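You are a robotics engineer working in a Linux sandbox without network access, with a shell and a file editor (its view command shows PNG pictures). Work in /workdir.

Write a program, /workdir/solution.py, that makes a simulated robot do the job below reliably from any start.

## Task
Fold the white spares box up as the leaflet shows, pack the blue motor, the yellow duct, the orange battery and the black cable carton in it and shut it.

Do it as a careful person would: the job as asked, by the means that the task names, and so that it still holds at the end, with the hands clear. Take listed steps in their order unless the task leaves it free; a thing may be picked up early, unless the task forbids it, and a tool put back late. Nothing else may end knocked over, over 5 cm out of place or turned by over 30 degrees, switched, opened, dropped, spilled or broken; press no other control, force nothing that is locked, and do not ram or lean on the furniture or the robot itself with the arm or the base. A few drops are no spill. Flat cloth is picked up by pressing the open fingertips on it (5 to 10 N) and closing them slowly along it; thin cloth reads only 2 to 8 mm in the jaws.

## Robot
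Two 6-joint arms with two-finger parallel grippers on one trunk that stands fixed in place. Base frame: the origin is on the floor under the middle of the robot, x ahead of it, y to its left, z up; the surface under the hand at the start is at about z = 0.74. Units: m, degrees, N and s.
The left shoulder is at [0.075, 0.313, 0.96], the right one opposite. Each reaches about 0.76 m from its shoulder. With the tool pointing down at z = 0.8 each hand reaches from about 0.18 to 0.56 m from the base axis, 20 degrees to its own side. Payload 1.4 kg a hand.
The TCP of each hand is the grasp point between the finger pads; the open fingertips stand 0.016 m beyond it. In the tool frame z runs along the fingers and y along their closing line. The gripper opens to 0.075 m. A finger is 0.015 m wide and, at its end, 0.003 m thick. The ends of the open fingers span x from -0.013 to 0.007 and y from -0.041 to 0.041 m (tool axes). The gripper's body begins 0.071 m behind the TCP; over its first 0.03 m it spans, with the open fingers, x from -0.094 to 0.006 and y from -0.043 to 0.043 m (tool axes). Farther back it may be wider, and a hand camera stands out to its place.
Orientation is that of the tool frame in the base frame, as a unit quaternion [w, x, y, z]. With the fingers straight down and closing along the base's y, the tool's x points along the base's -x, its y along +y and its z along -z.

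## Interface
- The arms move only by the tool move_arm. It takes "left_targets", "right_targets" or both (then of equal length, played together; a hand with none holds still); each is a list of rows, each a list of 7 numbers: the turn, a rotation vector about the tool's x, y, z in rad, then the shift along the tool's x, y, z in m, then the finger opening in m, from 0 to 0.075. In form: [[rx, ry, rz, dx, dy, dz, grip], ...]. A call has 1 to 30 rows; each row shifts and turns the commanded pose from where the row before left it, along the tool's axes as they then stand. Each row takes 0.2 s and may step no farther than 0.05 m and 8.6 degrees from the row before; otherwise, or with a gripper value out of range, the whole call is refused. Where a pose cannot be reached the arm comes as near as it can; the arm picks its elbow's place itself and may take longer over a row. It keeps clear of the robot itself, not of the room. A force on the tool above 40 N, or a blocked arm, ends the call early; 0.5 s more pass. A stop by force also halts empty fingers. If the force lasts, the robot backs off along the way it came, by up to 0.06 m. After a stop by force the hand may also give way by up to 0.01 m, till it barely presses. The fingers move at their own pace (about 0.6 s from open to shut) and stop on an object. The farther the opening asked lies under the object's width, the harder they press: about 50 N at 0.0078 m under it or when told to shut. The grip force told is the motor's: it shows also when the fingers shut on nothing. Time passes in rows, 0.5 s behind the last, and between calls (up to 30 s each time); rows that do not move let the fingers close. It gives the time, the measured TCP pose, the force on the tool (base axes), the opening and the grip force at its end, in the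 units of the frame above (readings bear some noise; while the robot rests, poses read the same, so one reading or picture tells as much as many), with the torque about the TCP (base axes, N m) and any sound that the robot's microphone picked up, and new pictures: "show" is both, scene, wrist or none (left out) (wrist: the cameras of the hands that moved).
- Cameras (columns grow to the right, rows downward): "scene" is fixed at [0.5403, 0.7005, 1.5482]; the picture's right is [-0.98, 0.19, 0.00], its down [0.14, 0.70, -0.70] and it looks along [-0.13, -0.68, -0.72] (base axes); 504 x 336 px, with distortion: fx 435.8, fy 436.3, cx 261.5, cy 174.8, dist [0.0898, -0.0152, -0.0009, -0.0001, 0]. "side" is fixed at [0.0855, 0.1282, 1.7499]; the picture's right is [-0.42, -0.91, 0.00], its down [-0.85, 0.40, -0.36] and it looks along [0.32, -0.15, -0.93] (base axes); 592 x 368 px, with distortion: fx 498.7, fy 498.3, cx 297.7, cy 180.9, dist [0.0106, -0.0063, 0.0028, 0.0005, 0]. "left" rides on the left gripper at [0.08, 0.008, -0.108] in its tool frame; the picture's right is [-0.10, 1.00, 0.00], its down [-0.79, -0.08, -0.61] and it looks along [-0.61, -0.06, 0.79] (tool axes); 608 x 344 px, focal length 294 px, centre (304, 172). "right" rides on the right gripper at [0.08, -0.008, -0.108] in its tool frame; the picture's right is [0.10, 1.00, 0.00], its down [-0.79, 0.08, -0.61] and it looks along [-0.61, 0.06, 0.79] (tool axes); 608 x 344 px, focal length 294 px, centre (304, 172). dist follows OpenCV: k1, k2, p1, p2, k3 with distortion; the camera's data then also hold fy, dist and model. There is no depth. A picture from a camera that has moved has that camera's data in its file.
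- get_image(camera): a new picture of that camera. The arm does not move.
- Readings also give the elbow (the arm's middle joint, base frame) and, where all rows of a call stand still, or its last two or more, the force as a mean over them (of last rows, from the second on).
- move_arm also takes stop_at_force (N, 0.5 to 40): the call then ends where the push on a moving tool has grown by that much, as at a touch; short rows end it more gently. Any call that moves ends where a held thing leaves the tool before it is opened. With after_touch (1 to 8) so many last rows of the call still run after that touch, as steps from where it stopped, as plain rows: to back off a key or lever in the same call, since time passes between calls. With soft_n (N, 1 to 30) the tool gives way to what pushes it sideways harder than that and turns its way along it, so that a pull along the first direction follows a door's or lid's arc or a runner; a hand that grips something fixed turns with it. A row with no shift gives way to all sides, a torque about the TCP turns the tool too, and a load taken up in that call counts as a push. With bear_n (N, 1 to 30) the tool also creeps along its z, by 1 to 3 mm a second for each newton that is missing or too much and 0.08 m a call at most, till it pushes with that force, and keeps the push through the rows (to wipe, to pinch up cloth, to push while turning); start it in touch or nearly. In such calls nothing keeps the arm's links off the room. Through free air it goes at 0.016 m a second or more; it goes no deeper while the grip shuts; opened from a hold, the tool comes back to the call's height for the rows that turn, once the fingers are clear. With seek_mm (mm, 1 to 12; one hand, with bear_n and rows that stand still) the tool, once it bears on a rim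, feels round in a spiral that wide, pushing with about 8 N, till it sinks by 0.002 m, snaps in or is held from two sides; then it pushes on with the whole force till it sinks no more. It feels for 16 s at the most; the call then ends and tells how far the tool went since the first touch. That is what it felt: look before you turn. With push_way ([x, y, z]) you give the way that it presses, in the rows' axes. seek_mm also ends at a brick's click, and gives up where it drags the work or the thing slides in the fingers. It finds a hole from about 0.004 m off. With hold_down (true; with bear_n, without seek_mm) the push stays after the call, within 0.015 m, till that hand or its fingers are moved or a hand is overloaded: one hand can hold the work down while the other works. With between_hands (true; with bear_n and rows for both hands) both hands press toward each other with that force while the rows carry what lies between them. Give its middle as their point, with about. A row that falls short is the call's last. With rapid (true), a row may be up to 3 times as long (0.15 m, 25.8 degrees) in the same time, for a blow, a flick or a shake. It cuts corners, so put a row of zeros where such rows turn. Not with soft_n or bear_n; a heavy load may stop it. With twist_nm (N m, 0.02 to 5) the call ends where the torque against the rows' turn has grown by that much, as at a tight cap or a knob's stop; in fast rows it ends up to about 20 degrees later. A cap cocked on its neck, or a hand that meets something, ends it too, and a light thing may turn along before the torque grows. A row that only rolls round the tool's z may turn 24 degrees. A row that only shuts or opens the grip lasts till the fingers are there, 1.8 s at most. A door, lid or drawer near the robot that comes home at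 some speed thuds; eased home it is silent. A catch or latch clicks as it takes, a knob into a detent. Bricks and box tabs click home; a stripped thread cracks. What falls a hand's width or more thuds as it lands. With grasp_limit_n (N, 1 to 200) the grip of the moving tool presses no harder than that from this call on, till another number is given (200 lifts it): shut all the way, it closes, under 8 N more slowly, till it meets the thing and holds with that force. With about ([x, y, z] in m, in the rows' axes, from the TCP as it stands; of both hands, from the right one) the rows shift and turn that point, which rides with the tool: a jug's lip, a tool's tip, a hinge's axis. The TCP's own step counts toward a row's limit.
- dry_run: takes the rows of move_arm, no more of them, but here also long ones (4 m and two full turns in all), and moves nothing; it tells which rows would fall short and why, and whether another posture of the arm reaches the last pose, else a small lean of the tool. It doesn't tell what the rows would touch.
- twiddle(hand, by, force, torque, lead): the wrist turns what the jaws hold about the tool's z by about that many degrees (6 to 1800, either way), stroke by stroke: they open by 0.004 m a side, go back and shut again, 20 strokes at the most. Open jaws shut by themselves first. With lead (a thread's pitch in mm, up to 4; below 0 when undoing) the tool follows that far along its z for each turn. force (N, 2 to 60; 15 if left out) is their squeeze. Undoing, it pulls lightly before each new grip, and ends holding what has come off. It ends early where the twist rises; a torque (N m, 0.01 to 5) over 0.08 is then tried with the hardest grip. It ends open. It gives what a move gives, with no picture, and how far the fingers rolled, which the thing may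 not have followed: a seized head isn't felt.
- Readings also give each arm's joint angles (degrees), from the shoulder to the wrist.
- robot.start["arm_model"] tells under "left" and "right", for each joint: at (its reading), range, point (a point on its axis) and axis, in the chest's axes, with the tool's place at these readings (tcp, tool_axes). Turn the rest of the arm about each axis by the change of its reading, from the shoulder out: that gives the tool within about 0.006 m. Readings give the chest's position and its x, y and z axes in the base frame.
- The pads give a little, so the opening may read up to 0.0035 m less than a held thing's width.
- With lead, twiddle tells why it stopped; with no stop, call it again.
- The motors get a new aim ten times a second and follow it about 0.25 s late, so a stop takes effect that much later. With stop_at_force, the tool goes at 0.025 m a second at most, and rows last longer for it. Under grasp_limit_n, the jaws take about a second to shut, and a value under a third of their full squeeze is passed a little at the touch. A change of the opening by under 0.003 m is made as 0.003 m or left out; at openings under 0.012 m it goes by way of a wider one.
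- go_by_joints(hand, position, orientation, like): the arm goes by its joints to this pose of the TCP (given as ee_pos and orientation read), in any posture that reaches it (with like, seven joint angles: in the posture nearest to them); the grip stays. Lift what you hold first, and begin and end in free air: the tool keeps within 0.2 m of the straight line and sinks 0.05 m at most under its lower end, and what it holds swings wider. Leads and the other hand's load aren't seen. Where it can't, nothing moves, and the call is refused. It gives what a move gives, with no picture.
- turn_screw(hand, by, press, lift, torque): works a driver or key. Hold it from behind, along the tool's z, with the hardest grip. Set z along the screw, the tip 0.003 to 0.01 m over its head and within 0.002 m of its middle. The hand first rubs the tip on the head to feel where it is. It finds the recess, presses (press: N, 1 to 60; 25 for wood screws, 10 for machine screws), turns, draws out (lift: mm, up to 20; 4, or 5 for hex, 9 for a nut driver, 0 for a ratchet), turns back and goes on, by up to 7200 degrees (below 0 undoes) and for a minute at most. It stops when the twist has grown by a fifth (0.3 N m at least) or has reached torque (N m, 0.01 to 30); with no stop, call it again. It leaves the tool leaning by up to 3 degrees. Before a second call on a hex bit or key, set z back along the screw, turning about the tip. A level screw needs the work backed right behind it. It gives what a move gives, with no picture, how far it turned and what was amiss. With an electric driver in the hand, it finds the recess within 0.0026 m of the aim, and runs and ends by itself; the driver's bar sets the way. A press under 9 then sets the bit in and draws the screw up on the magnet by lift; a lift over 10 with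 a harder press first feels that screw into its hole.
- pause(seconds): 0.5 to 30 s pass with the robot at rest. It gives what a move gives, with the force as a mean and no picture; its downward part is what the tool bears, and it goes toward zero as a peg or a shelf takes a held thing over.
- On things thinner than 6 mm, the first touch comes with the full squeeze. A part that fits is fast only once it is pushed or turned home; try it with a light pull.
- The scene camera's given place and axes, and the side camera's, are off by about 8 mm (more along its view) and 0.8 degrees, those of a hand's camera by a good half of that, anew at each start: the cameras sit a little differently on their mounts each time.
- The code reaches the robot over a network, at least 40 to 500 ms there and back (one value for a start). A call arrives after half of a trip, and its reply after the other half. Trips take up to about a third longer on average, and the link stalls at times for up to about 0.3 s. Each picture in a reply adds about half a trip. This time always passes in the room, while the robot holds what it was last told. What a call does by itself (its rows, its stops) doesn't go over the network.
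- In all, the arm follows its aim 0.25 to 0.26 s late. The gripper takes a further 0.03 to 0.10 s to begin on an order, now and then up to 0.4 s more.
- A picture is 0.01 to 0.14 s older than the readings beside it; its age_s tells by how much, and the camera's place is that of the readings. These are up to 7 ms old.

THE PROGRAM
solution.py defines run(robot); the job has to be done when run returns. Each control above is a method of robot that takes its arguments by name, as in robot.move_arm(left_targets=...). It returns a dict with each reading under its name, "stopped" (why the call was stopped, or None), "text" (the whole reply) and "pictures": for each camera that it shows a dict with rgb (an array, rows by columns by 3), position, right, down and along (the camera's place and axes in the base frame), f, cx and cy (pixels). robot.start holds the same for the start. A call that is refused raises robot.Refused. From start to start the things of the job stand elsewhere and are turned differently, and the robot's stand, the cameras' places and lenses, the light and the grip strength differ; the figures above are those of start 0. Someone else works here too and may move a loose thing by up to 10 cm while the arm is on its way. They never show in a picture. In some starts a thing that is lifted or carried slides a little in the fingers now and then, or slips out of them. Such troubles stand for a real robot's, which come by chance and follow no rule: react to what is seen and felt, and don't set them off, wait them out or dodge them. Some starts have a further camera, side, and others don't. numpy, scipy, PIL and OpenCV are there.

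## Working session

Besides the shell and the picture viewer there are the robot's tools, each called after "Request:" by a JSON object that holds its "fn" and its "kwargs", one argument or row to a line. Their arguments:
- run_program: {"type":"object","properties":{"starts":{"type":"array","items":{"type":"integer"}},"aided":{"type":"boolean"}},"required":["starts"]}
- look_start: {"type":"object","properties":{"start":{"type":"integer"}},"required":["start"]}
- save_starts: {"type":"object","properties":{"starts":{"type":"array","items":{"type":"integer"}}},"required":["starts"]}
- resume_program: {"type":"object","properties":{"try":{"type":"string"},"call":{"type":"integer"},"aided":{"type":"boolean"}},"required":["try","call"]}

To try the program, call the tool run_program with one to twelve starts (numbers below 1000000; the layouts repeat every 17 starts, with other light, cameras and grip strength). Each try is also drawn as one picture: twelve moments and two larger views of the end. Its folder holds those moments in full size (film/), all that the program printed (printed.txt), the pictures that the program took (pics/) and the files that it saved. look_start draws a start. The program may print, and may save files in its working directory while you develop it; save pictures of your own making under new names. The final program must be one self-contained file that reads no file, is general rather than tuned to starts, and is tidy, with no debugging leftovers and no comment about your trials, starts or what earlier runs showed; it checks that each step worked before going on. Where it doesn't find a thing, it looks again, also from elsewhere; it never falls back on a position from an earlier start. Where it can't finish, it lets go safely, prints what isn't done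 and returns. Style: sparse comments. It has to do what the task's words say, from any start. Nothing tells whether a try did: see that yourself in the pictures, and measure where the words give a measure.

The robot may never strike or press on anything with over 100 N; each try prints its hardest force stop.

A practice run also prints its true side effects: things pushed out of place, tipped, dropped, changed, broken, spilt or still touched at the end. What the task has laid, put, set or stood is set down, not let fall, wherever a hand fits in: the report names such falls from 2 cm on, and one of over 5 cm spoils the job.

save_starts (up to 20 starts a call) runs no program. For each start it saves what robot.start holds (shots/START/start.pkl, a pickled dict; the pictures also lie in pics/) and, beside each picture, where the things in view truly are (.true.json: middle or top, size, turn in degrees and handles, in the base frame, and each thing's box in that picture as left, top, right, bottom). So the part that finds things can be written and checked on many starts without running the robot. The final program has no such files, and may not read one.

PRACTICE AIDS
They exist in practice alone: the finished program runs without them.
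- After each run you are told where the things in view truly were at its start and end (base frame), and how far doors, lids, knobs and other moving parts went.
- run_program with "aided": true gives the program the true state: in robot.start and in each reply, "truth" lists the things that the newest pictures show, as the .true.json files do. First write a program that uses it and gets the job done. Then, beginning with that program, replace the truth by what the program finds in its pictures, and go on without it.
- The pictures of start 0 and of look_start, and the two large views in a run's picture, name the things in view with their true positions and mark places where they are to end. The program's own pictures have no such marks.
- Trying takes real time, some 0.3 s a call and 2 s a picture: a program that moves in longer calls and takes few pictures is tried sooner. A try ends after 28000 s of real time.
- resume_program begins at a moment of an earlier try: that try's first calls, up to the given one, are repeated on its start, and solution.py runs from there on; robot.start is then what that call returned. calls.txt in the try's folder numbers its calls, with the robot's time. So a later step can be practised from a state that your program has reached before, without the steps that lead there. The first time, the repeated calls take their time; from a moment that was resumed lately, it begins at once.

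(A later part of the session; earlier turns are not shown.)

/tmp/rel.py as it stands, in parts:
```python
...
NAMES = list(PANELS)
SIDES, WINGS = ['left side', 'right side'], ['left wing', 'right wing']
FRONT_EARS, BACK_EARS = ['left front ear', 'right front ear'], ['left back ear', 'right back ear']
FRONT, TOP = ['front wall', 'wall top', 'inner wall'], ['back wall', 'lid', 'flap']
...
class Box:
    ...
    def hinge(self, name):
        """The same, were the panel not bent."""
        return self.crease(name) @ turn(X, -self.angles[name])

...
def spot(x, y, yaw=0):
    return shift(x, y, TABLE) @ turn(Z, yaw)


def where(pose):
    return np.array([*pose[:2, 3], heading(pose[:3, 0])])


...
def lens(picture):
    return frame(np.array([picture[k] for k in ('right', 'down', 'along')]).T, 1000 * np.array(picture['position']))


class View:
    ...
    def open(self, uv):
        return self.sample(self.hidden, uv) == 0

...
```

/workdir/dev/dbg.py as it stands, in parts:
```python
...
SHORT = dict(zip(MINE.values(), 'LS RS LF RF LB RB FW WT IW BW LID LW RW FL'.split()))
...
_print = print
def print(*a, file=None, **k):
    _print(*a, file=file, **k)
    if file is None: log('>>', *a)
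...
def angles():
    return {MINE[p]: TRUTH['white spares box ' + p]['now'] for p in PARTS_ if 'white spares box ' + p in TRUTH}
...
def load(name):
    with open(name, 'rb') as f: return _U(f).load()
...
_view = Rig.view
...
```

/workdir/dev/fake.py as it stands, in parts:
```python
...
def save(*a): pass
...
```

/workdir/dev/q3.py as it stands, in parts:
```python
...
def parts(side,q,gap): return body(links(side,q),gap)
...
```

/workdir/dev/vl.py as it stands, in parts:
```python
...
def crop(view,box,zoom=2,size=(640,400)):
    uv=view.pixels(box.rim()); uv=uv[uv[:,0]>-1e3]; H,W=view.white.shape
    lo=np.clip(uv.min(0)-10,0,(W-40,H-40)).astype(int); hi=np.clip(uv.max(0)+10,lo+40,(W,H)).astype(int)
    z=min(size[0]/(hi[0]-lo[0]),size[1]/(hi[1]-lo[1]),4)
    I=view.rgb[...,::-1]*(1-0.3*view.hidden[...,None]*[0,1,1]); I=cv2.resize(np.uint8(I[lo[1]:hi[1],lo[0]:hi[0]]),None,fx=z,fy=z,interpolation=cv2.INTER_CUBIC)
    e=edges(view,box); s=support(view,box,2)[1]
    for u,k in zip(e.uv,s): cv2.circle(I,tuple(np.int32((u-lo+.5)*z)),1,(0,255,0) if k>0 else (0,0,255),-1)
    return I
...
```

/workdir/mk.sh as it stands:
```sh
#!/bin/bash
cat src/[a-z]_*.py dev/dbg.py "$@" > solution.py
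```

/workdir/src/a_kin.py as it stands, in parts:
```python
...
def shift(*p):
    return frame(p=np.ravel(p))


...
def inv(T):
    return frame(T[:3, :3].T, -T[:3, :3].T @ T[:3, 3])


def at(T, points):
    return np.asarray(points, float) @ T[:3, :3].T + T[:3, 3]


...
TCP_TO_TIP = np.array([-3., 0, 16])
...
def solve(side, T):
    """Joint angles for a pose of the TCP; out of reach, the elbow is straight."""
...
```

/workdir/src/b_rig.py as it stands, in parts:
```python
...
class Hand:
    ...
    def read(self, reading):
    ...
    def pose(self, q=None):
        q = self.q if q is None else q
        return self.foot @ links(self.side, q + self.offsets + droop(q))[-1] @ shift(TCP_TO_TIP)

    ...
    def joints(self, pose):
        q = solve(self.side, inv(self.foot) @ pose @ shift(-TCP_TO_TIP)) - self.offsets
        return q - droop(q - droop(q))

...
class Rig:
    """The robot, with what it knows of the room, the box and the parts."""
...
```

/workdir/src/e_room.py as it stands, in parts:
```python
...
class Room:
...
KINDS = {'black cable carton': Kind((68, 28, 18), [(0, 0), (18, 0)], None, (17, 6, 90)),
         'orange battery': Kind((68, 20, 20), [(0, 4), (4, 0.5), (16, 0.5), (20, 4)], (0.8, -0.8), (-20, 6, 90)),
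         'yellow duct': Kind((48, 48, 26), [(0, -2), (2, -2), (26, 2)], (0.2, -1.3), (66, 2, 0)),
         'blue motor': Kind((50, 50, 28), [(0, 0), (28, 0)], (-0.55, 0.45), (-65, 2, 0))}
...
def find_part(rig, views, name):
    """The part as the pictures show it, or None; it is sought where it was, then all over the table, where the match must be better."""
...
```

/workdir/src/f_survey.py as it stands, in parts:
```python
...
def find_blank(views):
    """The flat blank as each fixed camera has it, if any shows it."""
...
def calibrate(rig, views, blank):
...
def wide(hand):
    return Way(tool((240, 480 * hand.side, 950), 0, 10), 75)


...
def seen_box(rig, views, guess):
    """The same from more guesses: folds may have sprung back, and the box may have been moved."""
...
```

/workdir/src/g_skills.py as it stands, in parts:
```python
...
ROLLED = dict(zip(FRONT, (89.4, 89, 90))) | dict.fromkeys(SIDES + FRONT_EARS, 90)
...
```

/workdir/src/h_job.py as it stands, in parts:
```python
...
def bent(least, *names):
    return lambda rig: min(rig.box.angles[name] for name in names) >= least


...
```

View /workdir/runs/083_start102/film.png

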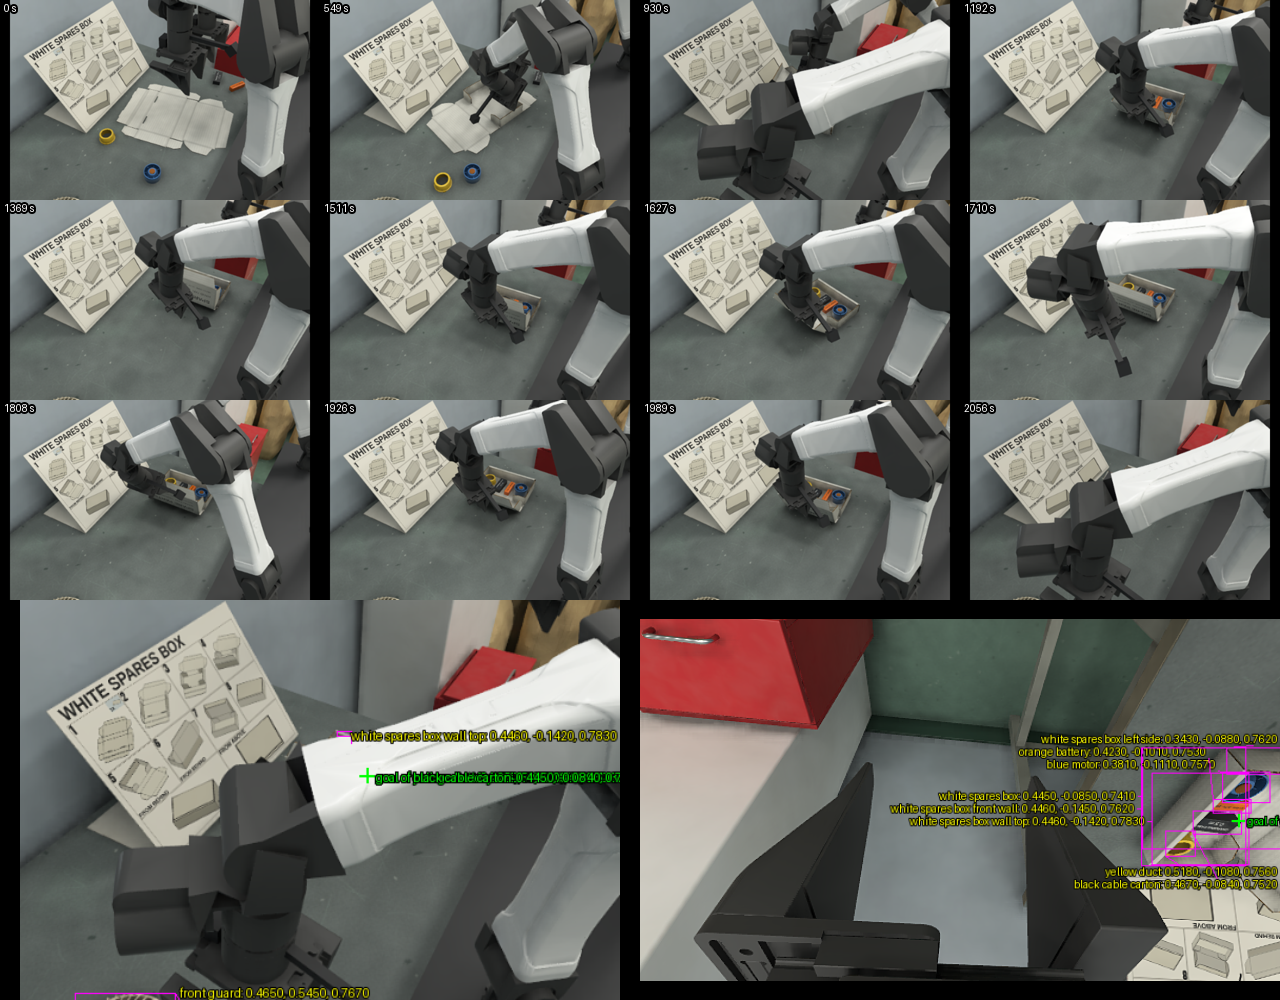

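View /workdir/runs/083_start109/film.png

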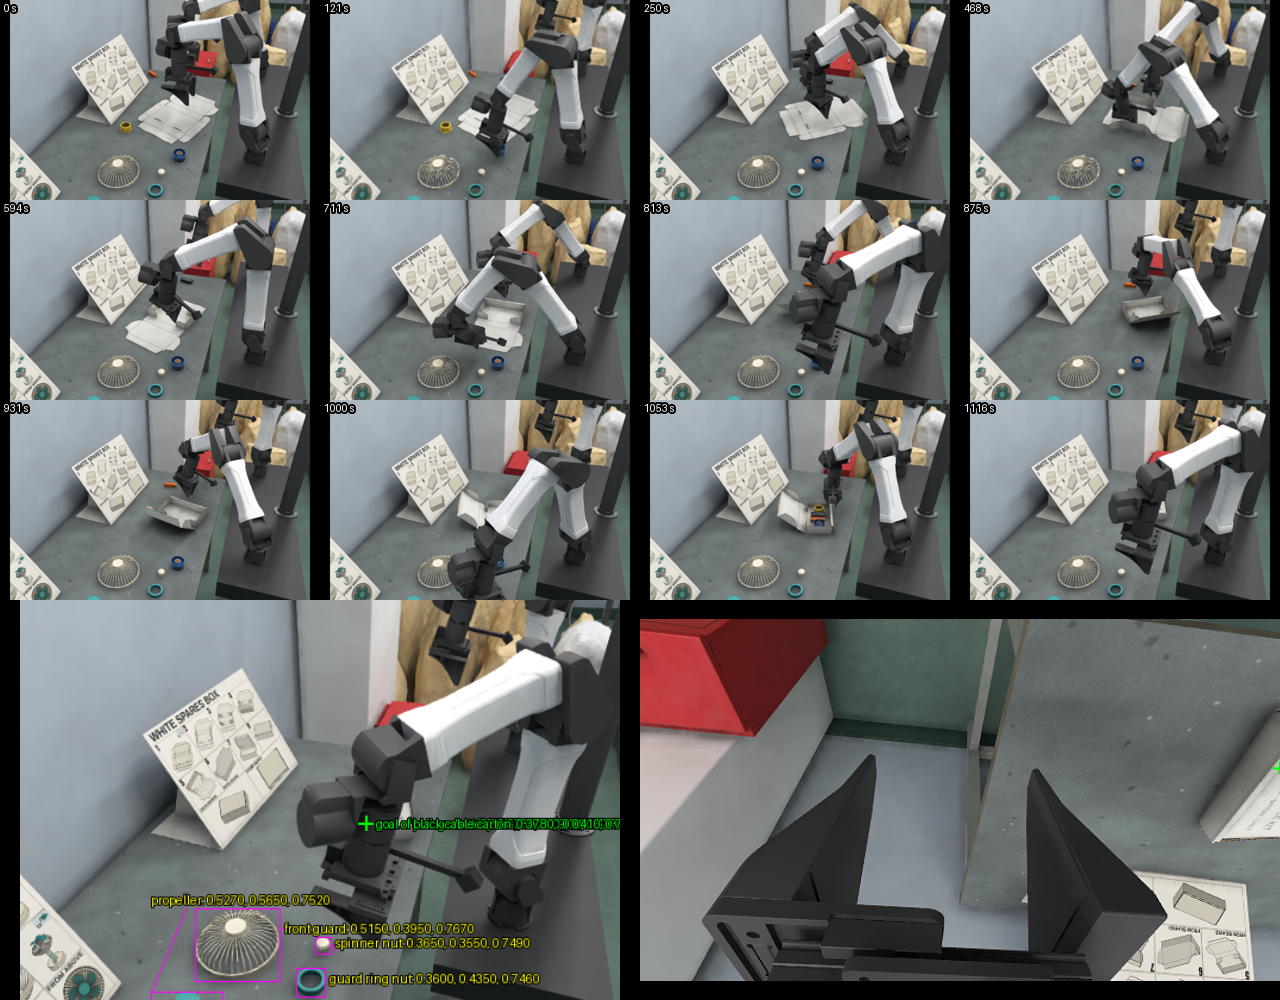

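```bash
cd /workdir; cat runs/083_start102/pics/002_scene.json | head -c 700; echo; python3 - <<'E'
import glob,re
calls=[l.split() for l in open('/workdir/runs/083_start102/calls.txt')]
g=[c for c in calls if c[-1]=='get_image']
p=sorted(glob.glob('/workdir/runs/083_start102/pics/*.png'),key=lambda f:int(f.split('/')[-1].split('_')[0]))[4:]
print(len(g),len(p))
for c,f in zip(g,p):
    if 1130<float(c[1])<1420: print(c[0],c[1],f.split('/')[-1],end=' | ')
E
awk '$2>1195 && $2<1330' runs/083_start102/calls.txt | awk '{printf "%s:%s:%s ", $1,$2,substr($4,1,4)}'
```

```text
{"position": [0.104, 0.6354, 1.4357], "right": [-0.8619, -0.507, 0.0], "down": [-0.3562, 0.6055, -0.7116], "along": [0.3608, -0.6134, -0.7025], "f": 438.3, "cx": 261.5, "cy": 174.8, "fy": 438.7, "dist": [0.0898, -0.0152, -0.0009, -0.0001, 0], "model": "radial", "age_s": 0.053}
433 433
763 1130.4 793_scene.png | 764 1130.8 794_side.png | 765 1131.2 795_left.png | 766 1131.5 796_right.png | 768 1136.2 798_scene.png | 769 1136.5 799_side.png | 770 1136.9 800_left.png | 771 1137.3 801_right.png | 792 1167.9 822_scene.png | 793 1168.3 823_side.png | 794 1168.8 824_left.png | 795 1169.2 825_right.png | 797 1174.1 827_scene.png | 798 1174.5 828_side.png | 799 1174.9 829_left.png | 800 1175.3 830_right.png | 813 1192.0 843_scene.png | 814 1192.3 844_side.png | 815 1192.7 845_left.png | 816 1193.0 846_right.png | 818 1199.1 848_scene.png | 819 1199.5 849_side.png | 820 1199.8 850_left.png | 821 1200.2 851_right.png | 834 1221.4 864_scene.png | 835 1221.7 865_side.png | 836 1222.3 866_left.png | 837 1222.6 867_right.png | 840 1253.1 870_scene.png | 841 1253.4 871_side.png | 842 1253.8 872_left.png | 843 1254.1 873_right.png | 845 1275.1 875_scene.png | 846 1275.5 876_side.png | 847 1275.9 877_left.png | 848 1276.2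 878_right.png | 861 1296.6 891_scene.png | 862 1297.0 892_side.png | 863 1297.4 893_left.png | 864 1297.8 894_right.png | 867 1327.4 897_scene.png | 868 1327.8 898_side.png | 869 1328.1 899_left.png | 870 1328.5 900_right.png | 872 1348.0 902_scene.png | 873 1348.3 903_side.png | 874 1348.7 904_left.png | 875 1349.1 905_right.png | 888 1369.2 918_scene.png | 889 1369.6 919_side.png | 890 1370.0 920_left.png | 891 1370.3 921_right.png | 893 1383.7 923_scene.png | 894 1384.0 924_side.png | 895 1384.4 925_left.png | 896 1384.8 926_right.png | 909 1405.1 939_scene.png | 910 1405.4 940_side.png | 911 1405.8 941_left.png | 912 1406.2 942_right.png | 914 1419.5 944_scene.png | 915 1419.9 945_side.png | 817:1198.7:move 818:1199.1:get_ 819:1199.5:get_ 820:1199.8:get_ 821:1200.2:get_ 822:1202.1:move 823:1206.0:move 824:1207.0:go_b 825:1208.0:go_b 826:1209.1:move 827:1210.3:move 828:1211.5:move 829:1212.4:move 830:1213.5:move 831:1214.7:move 832:1219.9:move 833:1221.1:paus 834:1221.4:get_ 835:1221.7:get_ 836:1222.3:get_ 837:1222.6:get_ 838:1251.6:move 839:1252.8:paus 840:1253.1:get_ 841:1253.4:get_ 842:1253.8:get_ 843:1254.1:get_ 844:1274.8:move 845:1275.1:get_ 846:1275.5:get_ 847:1275.9:get_ 848:1276.2:get_ 849:1278.1:move 850:1281.5:move 851:1282.5:go_b 852:1283.5:go_b 853:1284.5:move 854:1285.6:move 855:1286.8:move 856:1287.8:move 857:1289.0:move 858:1290.2:move 859:1295.1:move 860:1296.4:paus 861:1296.6:get_ 862:1297.0:get_ 863:1297.4:get_ 864:1297.8:get_ 865:1325.9:move 866:1327.1:paus 867:1327.4:get_ 868:1327.8:get_ 869:1328.1:get_ 870:1328.5:get_ 
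```

```bash
cd /workdir; python3 - <<'E'
import glob,re
from PIL import Image
calls=[l.split() for l in open('/workdir/runs/083_start109/calls.txt')]
g=[c for c in calls if c[-1]=='get_image']
p=sorted(glob.glob('/workdir/runs/083_start109/pics/*.png'),key=lambda f:int(f.split('/')[-1].split('_')[0]))
print(len(g),len(p))
for c,f in zip(g,p[4:]):
    if float(c[1])<260: print(c[0],c[1],f.split('/')[-1],end=' | ')
L=[f for f in p if 'left' in f][:12]
W=Image.new('RGB',(456*3,258*4))
for i,f in enumerate(L): W.paste(Image.open(f).resize((456,258)),(456*(i%3),258*(i//3)))
W.save('v/a.png')
E
```

```text
262 266
2 2.9 002_scene.png | 3 3.1 003_side.png | 6 10.5 007_left.png | 9 14.2 010_left.png | 12 19.4 014_left.png | 15 22.7 017_left.png | 18 29.0 021_left.png | 21 36.2 025_left.png | 24 41.6 029_left.png | 27 44.9 032_left.png | 28 45.1 033_scene.png | 29 45.4 034_side.png | 32 50.1 037_right.png | 35 53.9 041_right.png | 38 59.0 045_right.png | 41 62.3 048_right.png | 44 68.6 052_right.png | 47 75.8 056_right.png | 50 81.0 060_right.png | 53 84.3 063_right.png | 54 84.6 064_scene.png | 55 84.8 065_side.png | 58 115.1 069_scene.png | 59 115.4 070_side.png | 60 115.6 071_left.png | 75 133.9 088_scene.png | 76 134.1 089_side.png | 77 134.3 090_left.png | 101 166.9 117_scene.png | 102 167.1 118_side.png | 103 167.4 119_left.png | 104 167.6 120_right.png | 107 184.6 124_scene.png | 108 184.9 125_side.png | 109 185.1 126_left.png | 129 211.4 148_scene.png | 130 211.6 149_side.png | 131 211.8 150_right.png | 143 231.0 163_scene.png | 144 231.2 164_side.png | 145 231.5 165_left.png | 146 231.7 166_right.png | 154 243.4 175_scene.png | 155 243.7 176_side.png | 156 243.9 177_left.png | 157 244.2 178_right.png | 159 250.5 180_scene.png | 160 250.7 181_side.png | 161 250.9 182_left.png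 | 162 251.2 183_right.png | 
```

View /workdir/v/a.png

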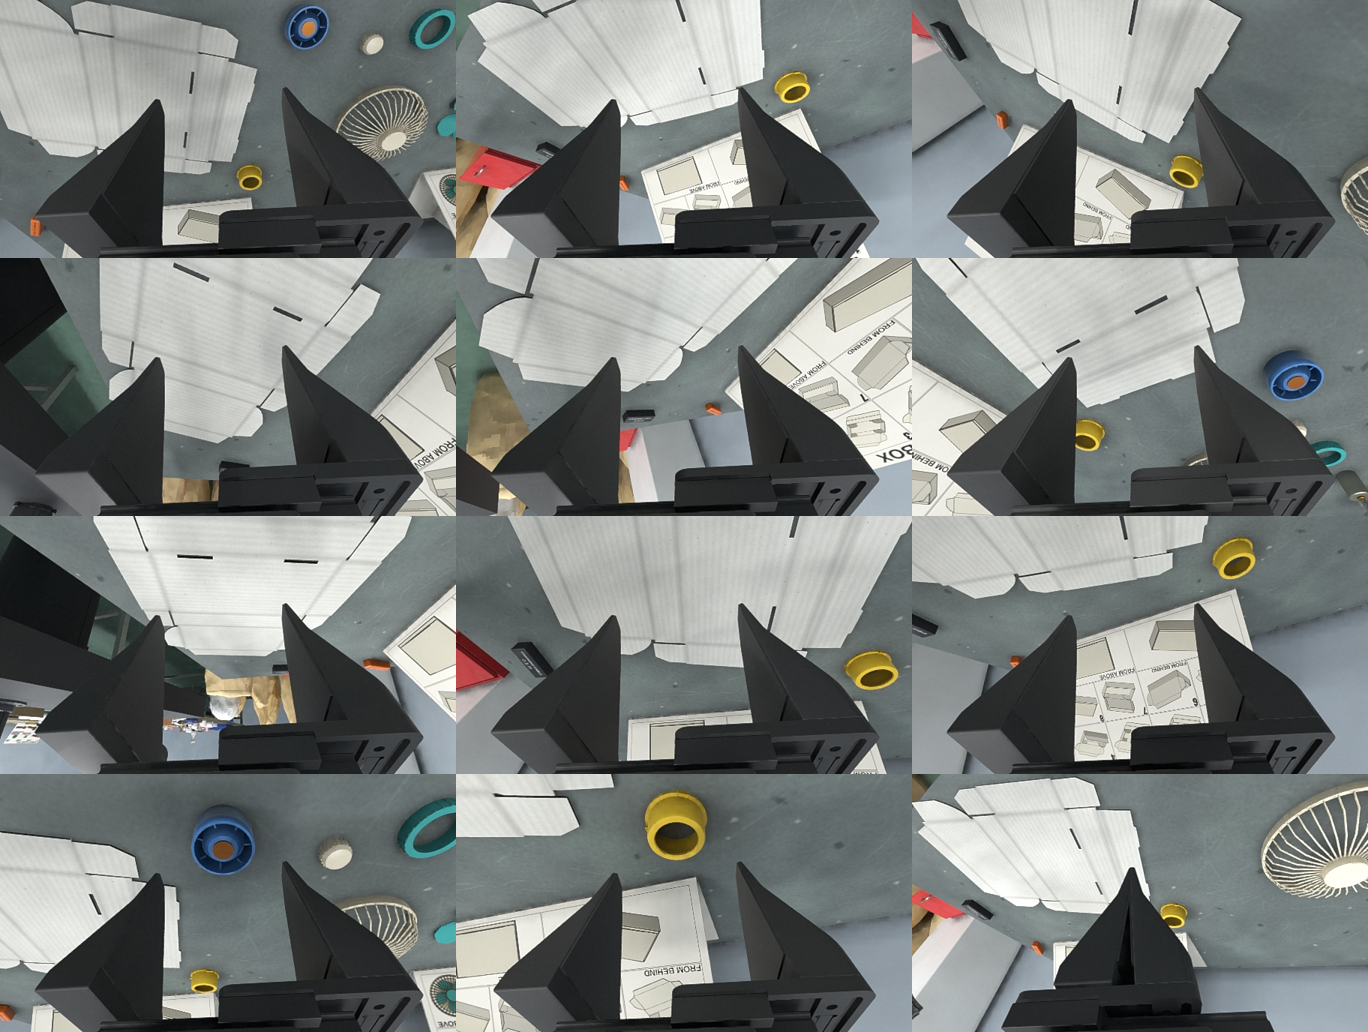

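```bash
cd /workdir; python3 - <<'E'
from PIL import Image
d='/workdir/runs/083_start102/pics/'
fs=['843_scene','844_side','845_left','846_right','848_scene','849_side','850_left','851_right','864_scene','865_side','866_left','867_right']
W=Image.new('RGB',(480*4,300*3))
for i,f in enumerate(fs):
    m=Image.open(d+f+'.png')
    if 'scene' in f: m=m.crop((150,70,400,226))
    if 'side' in f: m=m.crop((150,60,450,248))
    W.paste(m.resize((480,300),Image.LANCZOS),(480*(i%4),300*(i//4)))
W.save('v/a.png')
d='/workdir/runs/083_start109/pics/'
W=Image.new('RGB',(1220,740))
for i,f in enumerate(['003_side','002_scene','118_side','126_left']): W.paste(Image.open(d+f+'.png'),(610*(i%2),370*(i//2)))
W.save('v/b.png')
E
```

```text
(no output)
```

View /workdir/v/a.png

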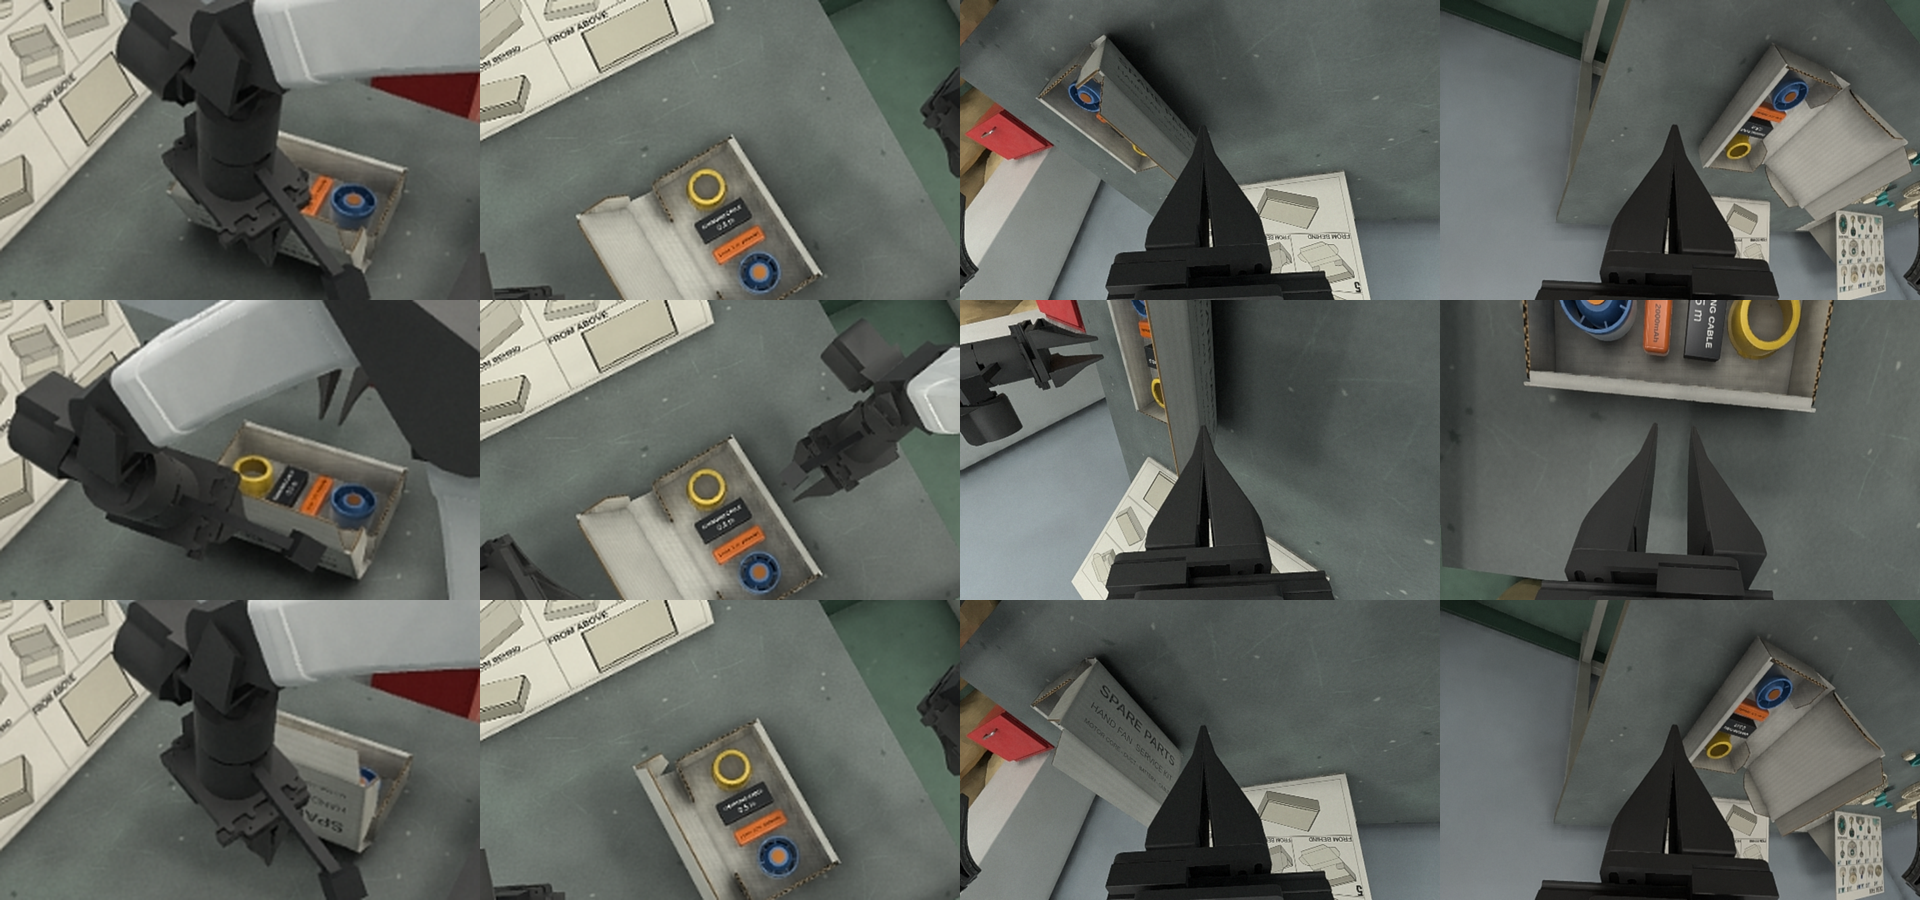

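View /workdir/v/b.png

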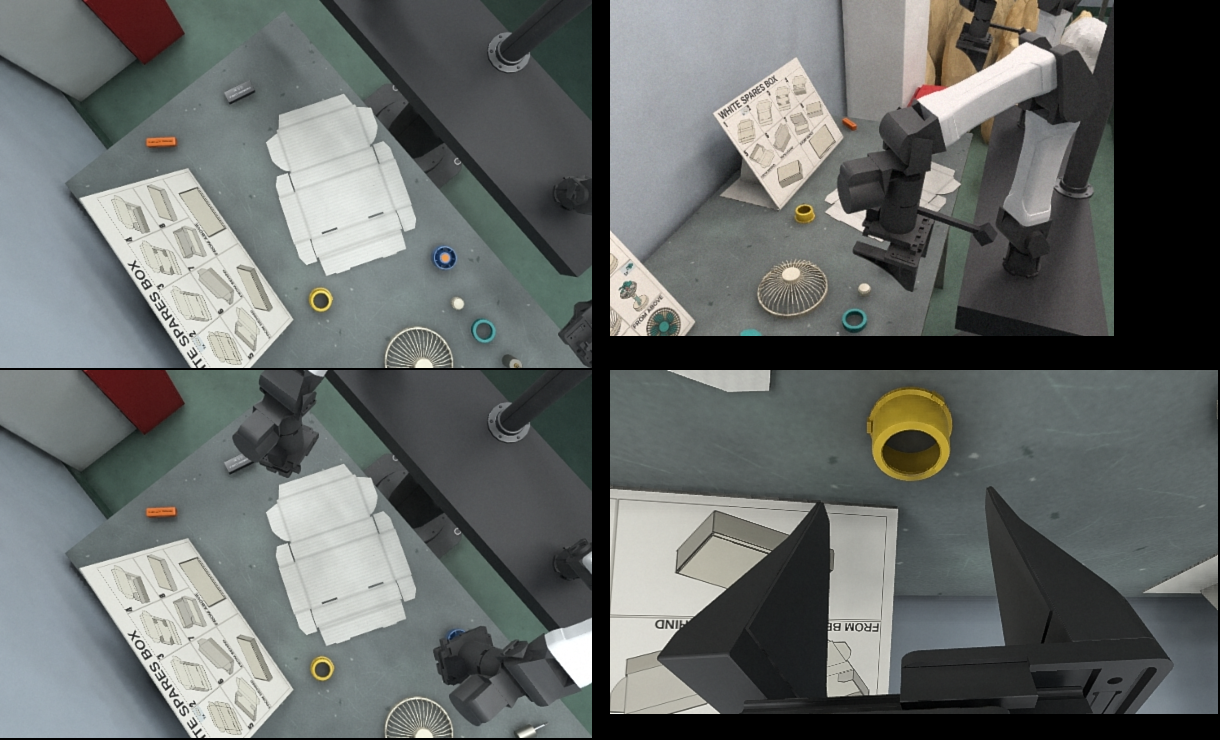

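```bash
cd /workdir; python3 - <<'E'
from PIL import Image
d='/workdir/runs/083_start102/pics/'
fs=[('844_side',(200,135,380,268)),('846_right',(325,40,608,250)),('845_left',(90,30,330,208)),('865_side',(200,125,380,258)),('867_right',(325,35,608,245)),('866_left',(80,50,320,228))]
W=Image.new('RGB',(640*3,474*2))
for i,(f,c) in enumerate(fs):
    W.paste(Image.open(d+f+'.png').crop(c).resize((640,474),Image.LANCZOS),(640*(i%3),474*(i//3)))
W.save('v/a.png')
E
grep -h "over " runs/080_start*/log.txt runs/079_start*/log.txt | grep -v '\[' | awk '{printf "%s ", $3}'; echo; for s in 69 70 71 73 74; do awk '/stage 14/{f=1} f' runs/080_start$s/log.txt | grep -E "look|over|behind" | head -4 | cut -c1-150; done
```

```text
24.7 28.7 26.7 26.8 25.3 27.3 29.5 27.8 25.1 26.0 28.1 26.1 
  1018.0 look [353.4 -26.2   5.3] share 0.62 off [0.9 0.5 0.4] WT 89/84 IW 90/95
  1033.2 over 24.7
  1037.7 behind 25.4 [ 1.4  5.2 25.4]
  1059.7 look [354.8 -34.4   4.3] share 0.74 off [ 3.2 -1.8  0.4] WT 89/84 IW 90/95 BW 85/87 LID 97/93 FL 60/86
  1061.2 look [399.4 -25.7  15. ] share 0.64 off [ 2.5 -0.9 -0.3] WT 89/81 IW 90/98
  1074.3 over 28.7
  1077.1 behind 26.8 [-1.4  4.9 27.1]
  1099.4 look [401.2 -29.3  14.5] share 0.81 off [ 3.3 -0.6  0.2] WT 89/81 IW 90/98 BW 86/87 LID 96/95 FL 80/84
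  994.9 look [375.8 -26.2   5.6] share 0.70 off [ 1.2  0.9 -0.1] 
  1006.5 over 26.7
  1009.1 behind 27.6 [-0.7  6.2 27.7]
  1029.9 look [377.9 -38.9   4.4] share 0.78 off [ 2.4  0.  -0.3] LB 93/89 BW 86/87 LID 97/95 FL 63/84
  1309.5 look [374.3 -23.3   5.4] share 0.72 off [-1.   1.   0.6] 
  1321.9 over 26.8
  1323.8 behind 26.9 [-1.6  6.8 27.2]
  1345.3 look [375.5 -32.9   4.3] share 0.74 off [ 0.9 -1.9 -0.5] LB 93/89 BW 83/87 LID 99/95 FL 50/84
  1095.7 look [375.7 -24.8  14.2] share 0.68 off [-0.4  0.3  0.6] 
  1109.6 over 25.3
  1111.6 behind 26.6 [-0.6  4.9 27.5]
  1136.8 look [375.8 -31.5  13.6] share 0.69 off [ 0.7  0.3 -0. ] LB 93/89 RB 93/89 BW 86/87 LID 108/96 FL -68/83
```

View /workdir/v/a.png

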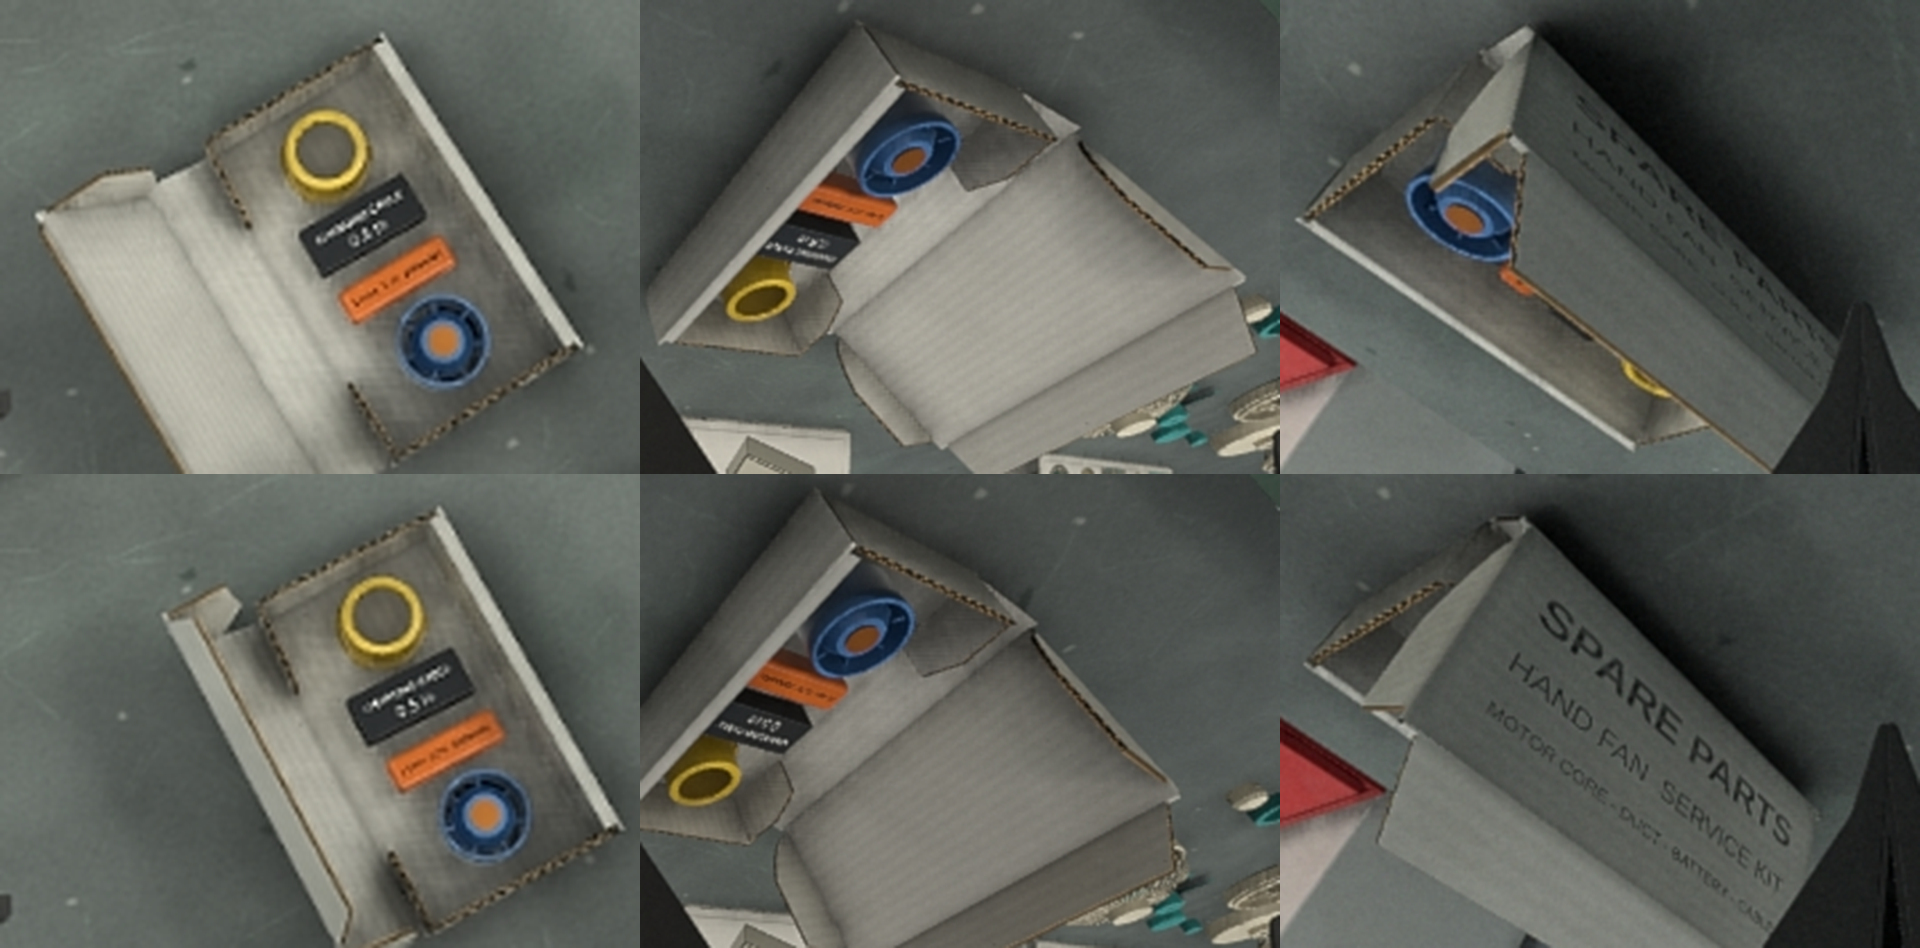

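```bash
cd /workdir; export OMP_NUM_THREADS=1 OPENBLAS_NUM_THREADS=1; ./mk.sh; cat > dev/rebuild.py <<'E'
exec(open('/workdir/dev/vl.py').read().split("\nif __name__")[0])
import json
from PIL import Image
def pictures(run):
    out=[]
    for f in sorted(glob.glob(f'/workdir/runs/{run}/pics/*.png'),key=lambda f:int(f.split('/')[-1].split('_')[0])):
        n,name=f.split('/')[-1][:-4].split('_'); out.append((int(n),name,f))
    return out
def pic(f):
    p=json.load(open(f[:-3]+'json')); p['rgb']=np.array(Image.open(f).convert('RGB')); return p
def posed(rig,name,p,gap):
    h=getattr(rig,name); h.q=h.motors=h.aim=solve(h.side,lens(p)@inv(h.mount)@shift(-TCP_TO_TIP)); h.gap=gap
def rebuilt(run,layout):
    class R: pass
    r=R(); r.start=pickle.load(open(f'/workdir/shots/{layout}/start.pkl','rb')); P=pictures(run); DBG['robot']=r
    rig=Rig(r); rig.eyes={n:lens(pic(f)) for k,n,f in P[:4] if n in('scene','side')}
    views=[]; count=0
    for k,name,f in P[4:]:
        p=pic(f)
        for h in rig.hands:
            if name in('left','right') or count==0: h.q=h.joints(wide(h).pose)
        if name in('left','right'): posed(rig,name,p,75); count+=1
        views.append(_view(rig,name,p))
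        if count==16 and name=='side': break
    blank=find_blank(views[:2]); x=calibrate(rig,views,blank)
    rig.room=Room(views,rig.box)
    for name in reversed(KINDS): rig.parts[name]=find_part(rig,views,name)
    rig.room=Room(views,rig.box,rig.parts.values())
    return rig,views,x,P
def views_at(rig,P,first):
    four=[(n,pic(f)) for k,n,f in P if first<=k<first+4]
    for n,p in four:
        if n in('left','right'): posed(rig,n,p,0)
    return [_view(rig,n,p) for n,p in four]
if __name__=='__main__':
    rig,views,x,P=rebuilt('083_start102',0)
    _print(where(rig.box.pose), x[3:21], x[21:39], sep='\n')
    rig.parts={}; rig.fixed=ROLLED; rig.stage=14; rig.tidy=True
    rig.box=Box(spot(372,-25,15),dict.fromkeys(NAMES[1:],90)|ROLLED|dict(zip(TOP,(38,5,53))))
    for first in (843,848,864,870,891,918):
        v=views_at(rig,P,first); rig.doubt=TOP+WINGS+BACK_EARS
        b,s=seen_box(rig,v,rig.box if first<850 else rig.box.bent(dict(zip(TOP,(90,90,90)))))
        _print(first,where(b.pose),round(s,2),' '.join(f'{SHORT[n]} {a:.0f}' for n,a in b.angles.items()),flush=True)
        rig.box=b
        if first==843: rig.doubt=(); rig.reply=dict(time=0); save('/workdir/dev/rig102.pkl',(rig,{}))
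        if first==848:
            for h in rig.hands: _print(h.name, at(inv(b.hinge('back wall')),h.pose()[:3,3]), h.q)
E
timeout 550 python3 dev/rebuild.py
```

```text
[433.2  68.4 100.5]
[ 0.4  0.6 -0.5  3.1 -0.1  1.6  4.1  3.9 -0.7 -0.3 -0.5 -0.  -3.3 -3.2 -6.3  0.1  0.3 -0. ]
[-0.1  2.1 -0.7  5.9 -0.   3.7 13.9 -3.  -3.1  0.8 -1.5 -0.   3.  -2.1 -1.4  0.2 -0.   0.1]
843 [363.1 -25.2   5.1] 0.69 LS 90 RS 90 LF 90 RF 90 LB 87 RB 85 FW 89 WT 89 IW 90 BW 23 LID 35 LW 89 RW 88 FL 98
848 [360.8 -28.5   4.9] 0.78 LS 90 RS 90 LF 90 RF 90 LB 87 RB 86 FW 89 WT 89 IW 90 BW 21 LID 37 LW 91 RW 87 FL 106
left [  1.2 130.4 143.1] [  3.5  13.1 119.2  37.1  49.8  10.6]
right [   1.1 -139.8   61.1] [ 14.6  23.5 124.   22.2  64.8  97.2]
864 [370.5 -58.1   1.5] 0.66 LS 90 RS 90 LF 90 RF 90 LB 81 RB 87 FW 89 WT 89 IW 90 BW 34 LID 47 LW 86 RW 80 FL 77
870 [371.2 -54.    2. ] 0.6 LS 90 RS 90 LF 90 RF 90 LB 74 RB 81 FW 89 WT 89 IW 90 BW 39 LID 43 LW 84 RW 84 FL 28
891 [374.3 -47.3  -0.2] 0.27 LS 90 RS 90 LF 90 RF 90 LB 81 RB 120 FW 89 WT 89 IW 90 BW 53 LID 50 LW 76 RW 75 FL 57
918 [ 375.3 -110.4    0.5] 0.63 LS 90 RS 90 LF 90 RF 90 LB 85 RB 87 FW 89 WT 89 IW 90 BW 33 LID 49 LW 76 RW 81 FL 28
```

```bash
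cd /workdir; export OMP_NUM_THREADS=1 OPENBLAS_NUM_THREADS=1; python3 - <<'E'
import glob,re
from PIL import Image, ImageDraw
calls=[l.split() for l in open('/workdir/runs/083_start102/calls.txt')]
g=[(c,calls[i-1][-1]) for i,c in enumerate(calls) if c[-1]=='get_image']
p=sorted(glob.glob('/workdir/runs/083_start102/pics/*.png'),key=lambda f:int(f.split('/')[-1].split('_')[0]))[4:]
L=[(c[0],c[1],p[i+1]) for i,(c,prev) in enumerate(g) if prev=='pause' and 'scene' in p[i] and 'right' in p[i+3] and 'left' in p[i+2] and 430<float(c[1])<1180]
print([(a,b,f.split('/')[-1]) for a,b,f in L])
W=Image.new('RGB',(380*5,330*((len(L)+4)//5)))
for i,(a,b,f) in enumerate(L):
    m=Image.open(f).crop((150,90,470,368)).resize((380,330),Image.LANCZOS); ImageDraw.Draw(m).text((4,4),b+' '+f.split('/')[-1],fill=(255,0,0)); W.paste(m,(380*(i%5),330*(i//5)))
W.save('v/a.png')
E
for d in runs/080_start* runs/081_start* runs/07[6-9]_start*; do awk '/stage 6/{f=1} /stage 7/{f=0} f' $d/log.txt | grep ' look ' | grep -oE "(LB|RB|BW|LID) [-0-9/?]+" | tr '\n' ' '; echo; done | grep . | cut -c1-160
```

```text
[('290', '478.9', '320_side.png'), ('311', '508.9', '341_side.png'), ('334', '541.9', '364_side.png'), ('359', '577.1', '389_side.png'), ('395', '627.6', '426_side.png'), ('413', '648.8', '444_side.png'), ('441', '685.8', '472_side.png'), ('461', '709.8', '492_side.png'), ('486', '752.8', '517_side.png'), ('507', '776.8', '538_side.png'), ('534', '817.6', '565_side.png'), ('556', '843.9', '587_side.png'), ('581', '878.7', '612_side.png'), ('602', '903.5', '633_side.png'), ('717', '1042.1', '748_side.png'), ('744', '1082.0', '775_side.png'), ('763', '1130.4', '794_side.png'), ('792', '1167.9', '823_side.png')]
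LB 90/90 RB 90/90 BW 43/44 LID 7/7 
LB 88/90 RB 90/90 BW 43/44 LID 8/7 
LB 94/93 RB 93/95 BW 45/45 LID 6/6 
LB 92/93 RB 92/94 BW 45/45 LID 6/6 
LB 91/93 RB 92/94? BW 43/44 LID 8/7 
LB 88/90 RB 88/90 BW 42/44 LID 6/5 
LB 94/96 RB 92/93 BW 43/44 LID 7/6 
LB 91/91 RB 90/91? BW 44/44 LID 6/6 
LB 89/92 RB 95/96? BW 47/45 LID 3/6 
LB 96/94 RB 96/93? BW 43/42 LID -1/0 
LB 90/91 RB 89/90? BW 44/44 LID 6/5 
LB 90/90 RB 91/90 BW 44/44 LID 5/5 
LB 93/91 RB 91/91? BW 45/45 LID 6/6 
LB 92/91 RB 91/92? BW 45/45 LID 6/6 
LB 91/91 RB 92/91? BW 46/44 LID 4/7 
LB 91/93 RB 90/92? BW 43/45 LID 7/6 
LB 93/94 RB 95/94? BW 44/44 LID 1/1 
LB 94/95 RB 92/93? BW 45/45 LID 7/6 
LB 96/96 RB 95/96? BW 44/45 LID 7/6 
LB 88/90 RB 90/90? BW 36/42 LID 14/7 
LB 89/90 RB 91/91? BW 39/42 LID 10/7 
LB 95/96 RB 94/95? BW 45/46 LID 10/10 
LB 92/92 RB 93/94 BW 44/44 LID 9/9 
LB 93/95 RB 92/95? BW 43/44 LID 10/10 
LB 90/91 RB 89/91? BW 44/45 LID 9/8 
LB 91/91 RB 90/90? BW 44/46 LID 12/10 
LB 95/96 RB 96/96? BW 45/46 LID 9/9 
LB 93/94 RB 95/96? BW 42/44 LID 10/9 
LB 91/94 RB 92/92 BW 43/44 LID 11/10 
LB 91/92 RB 95/94? BW 44/44 LID 10/9 
LB 89/91 RB 90/90 BW 44/44 LID 7/6 
```

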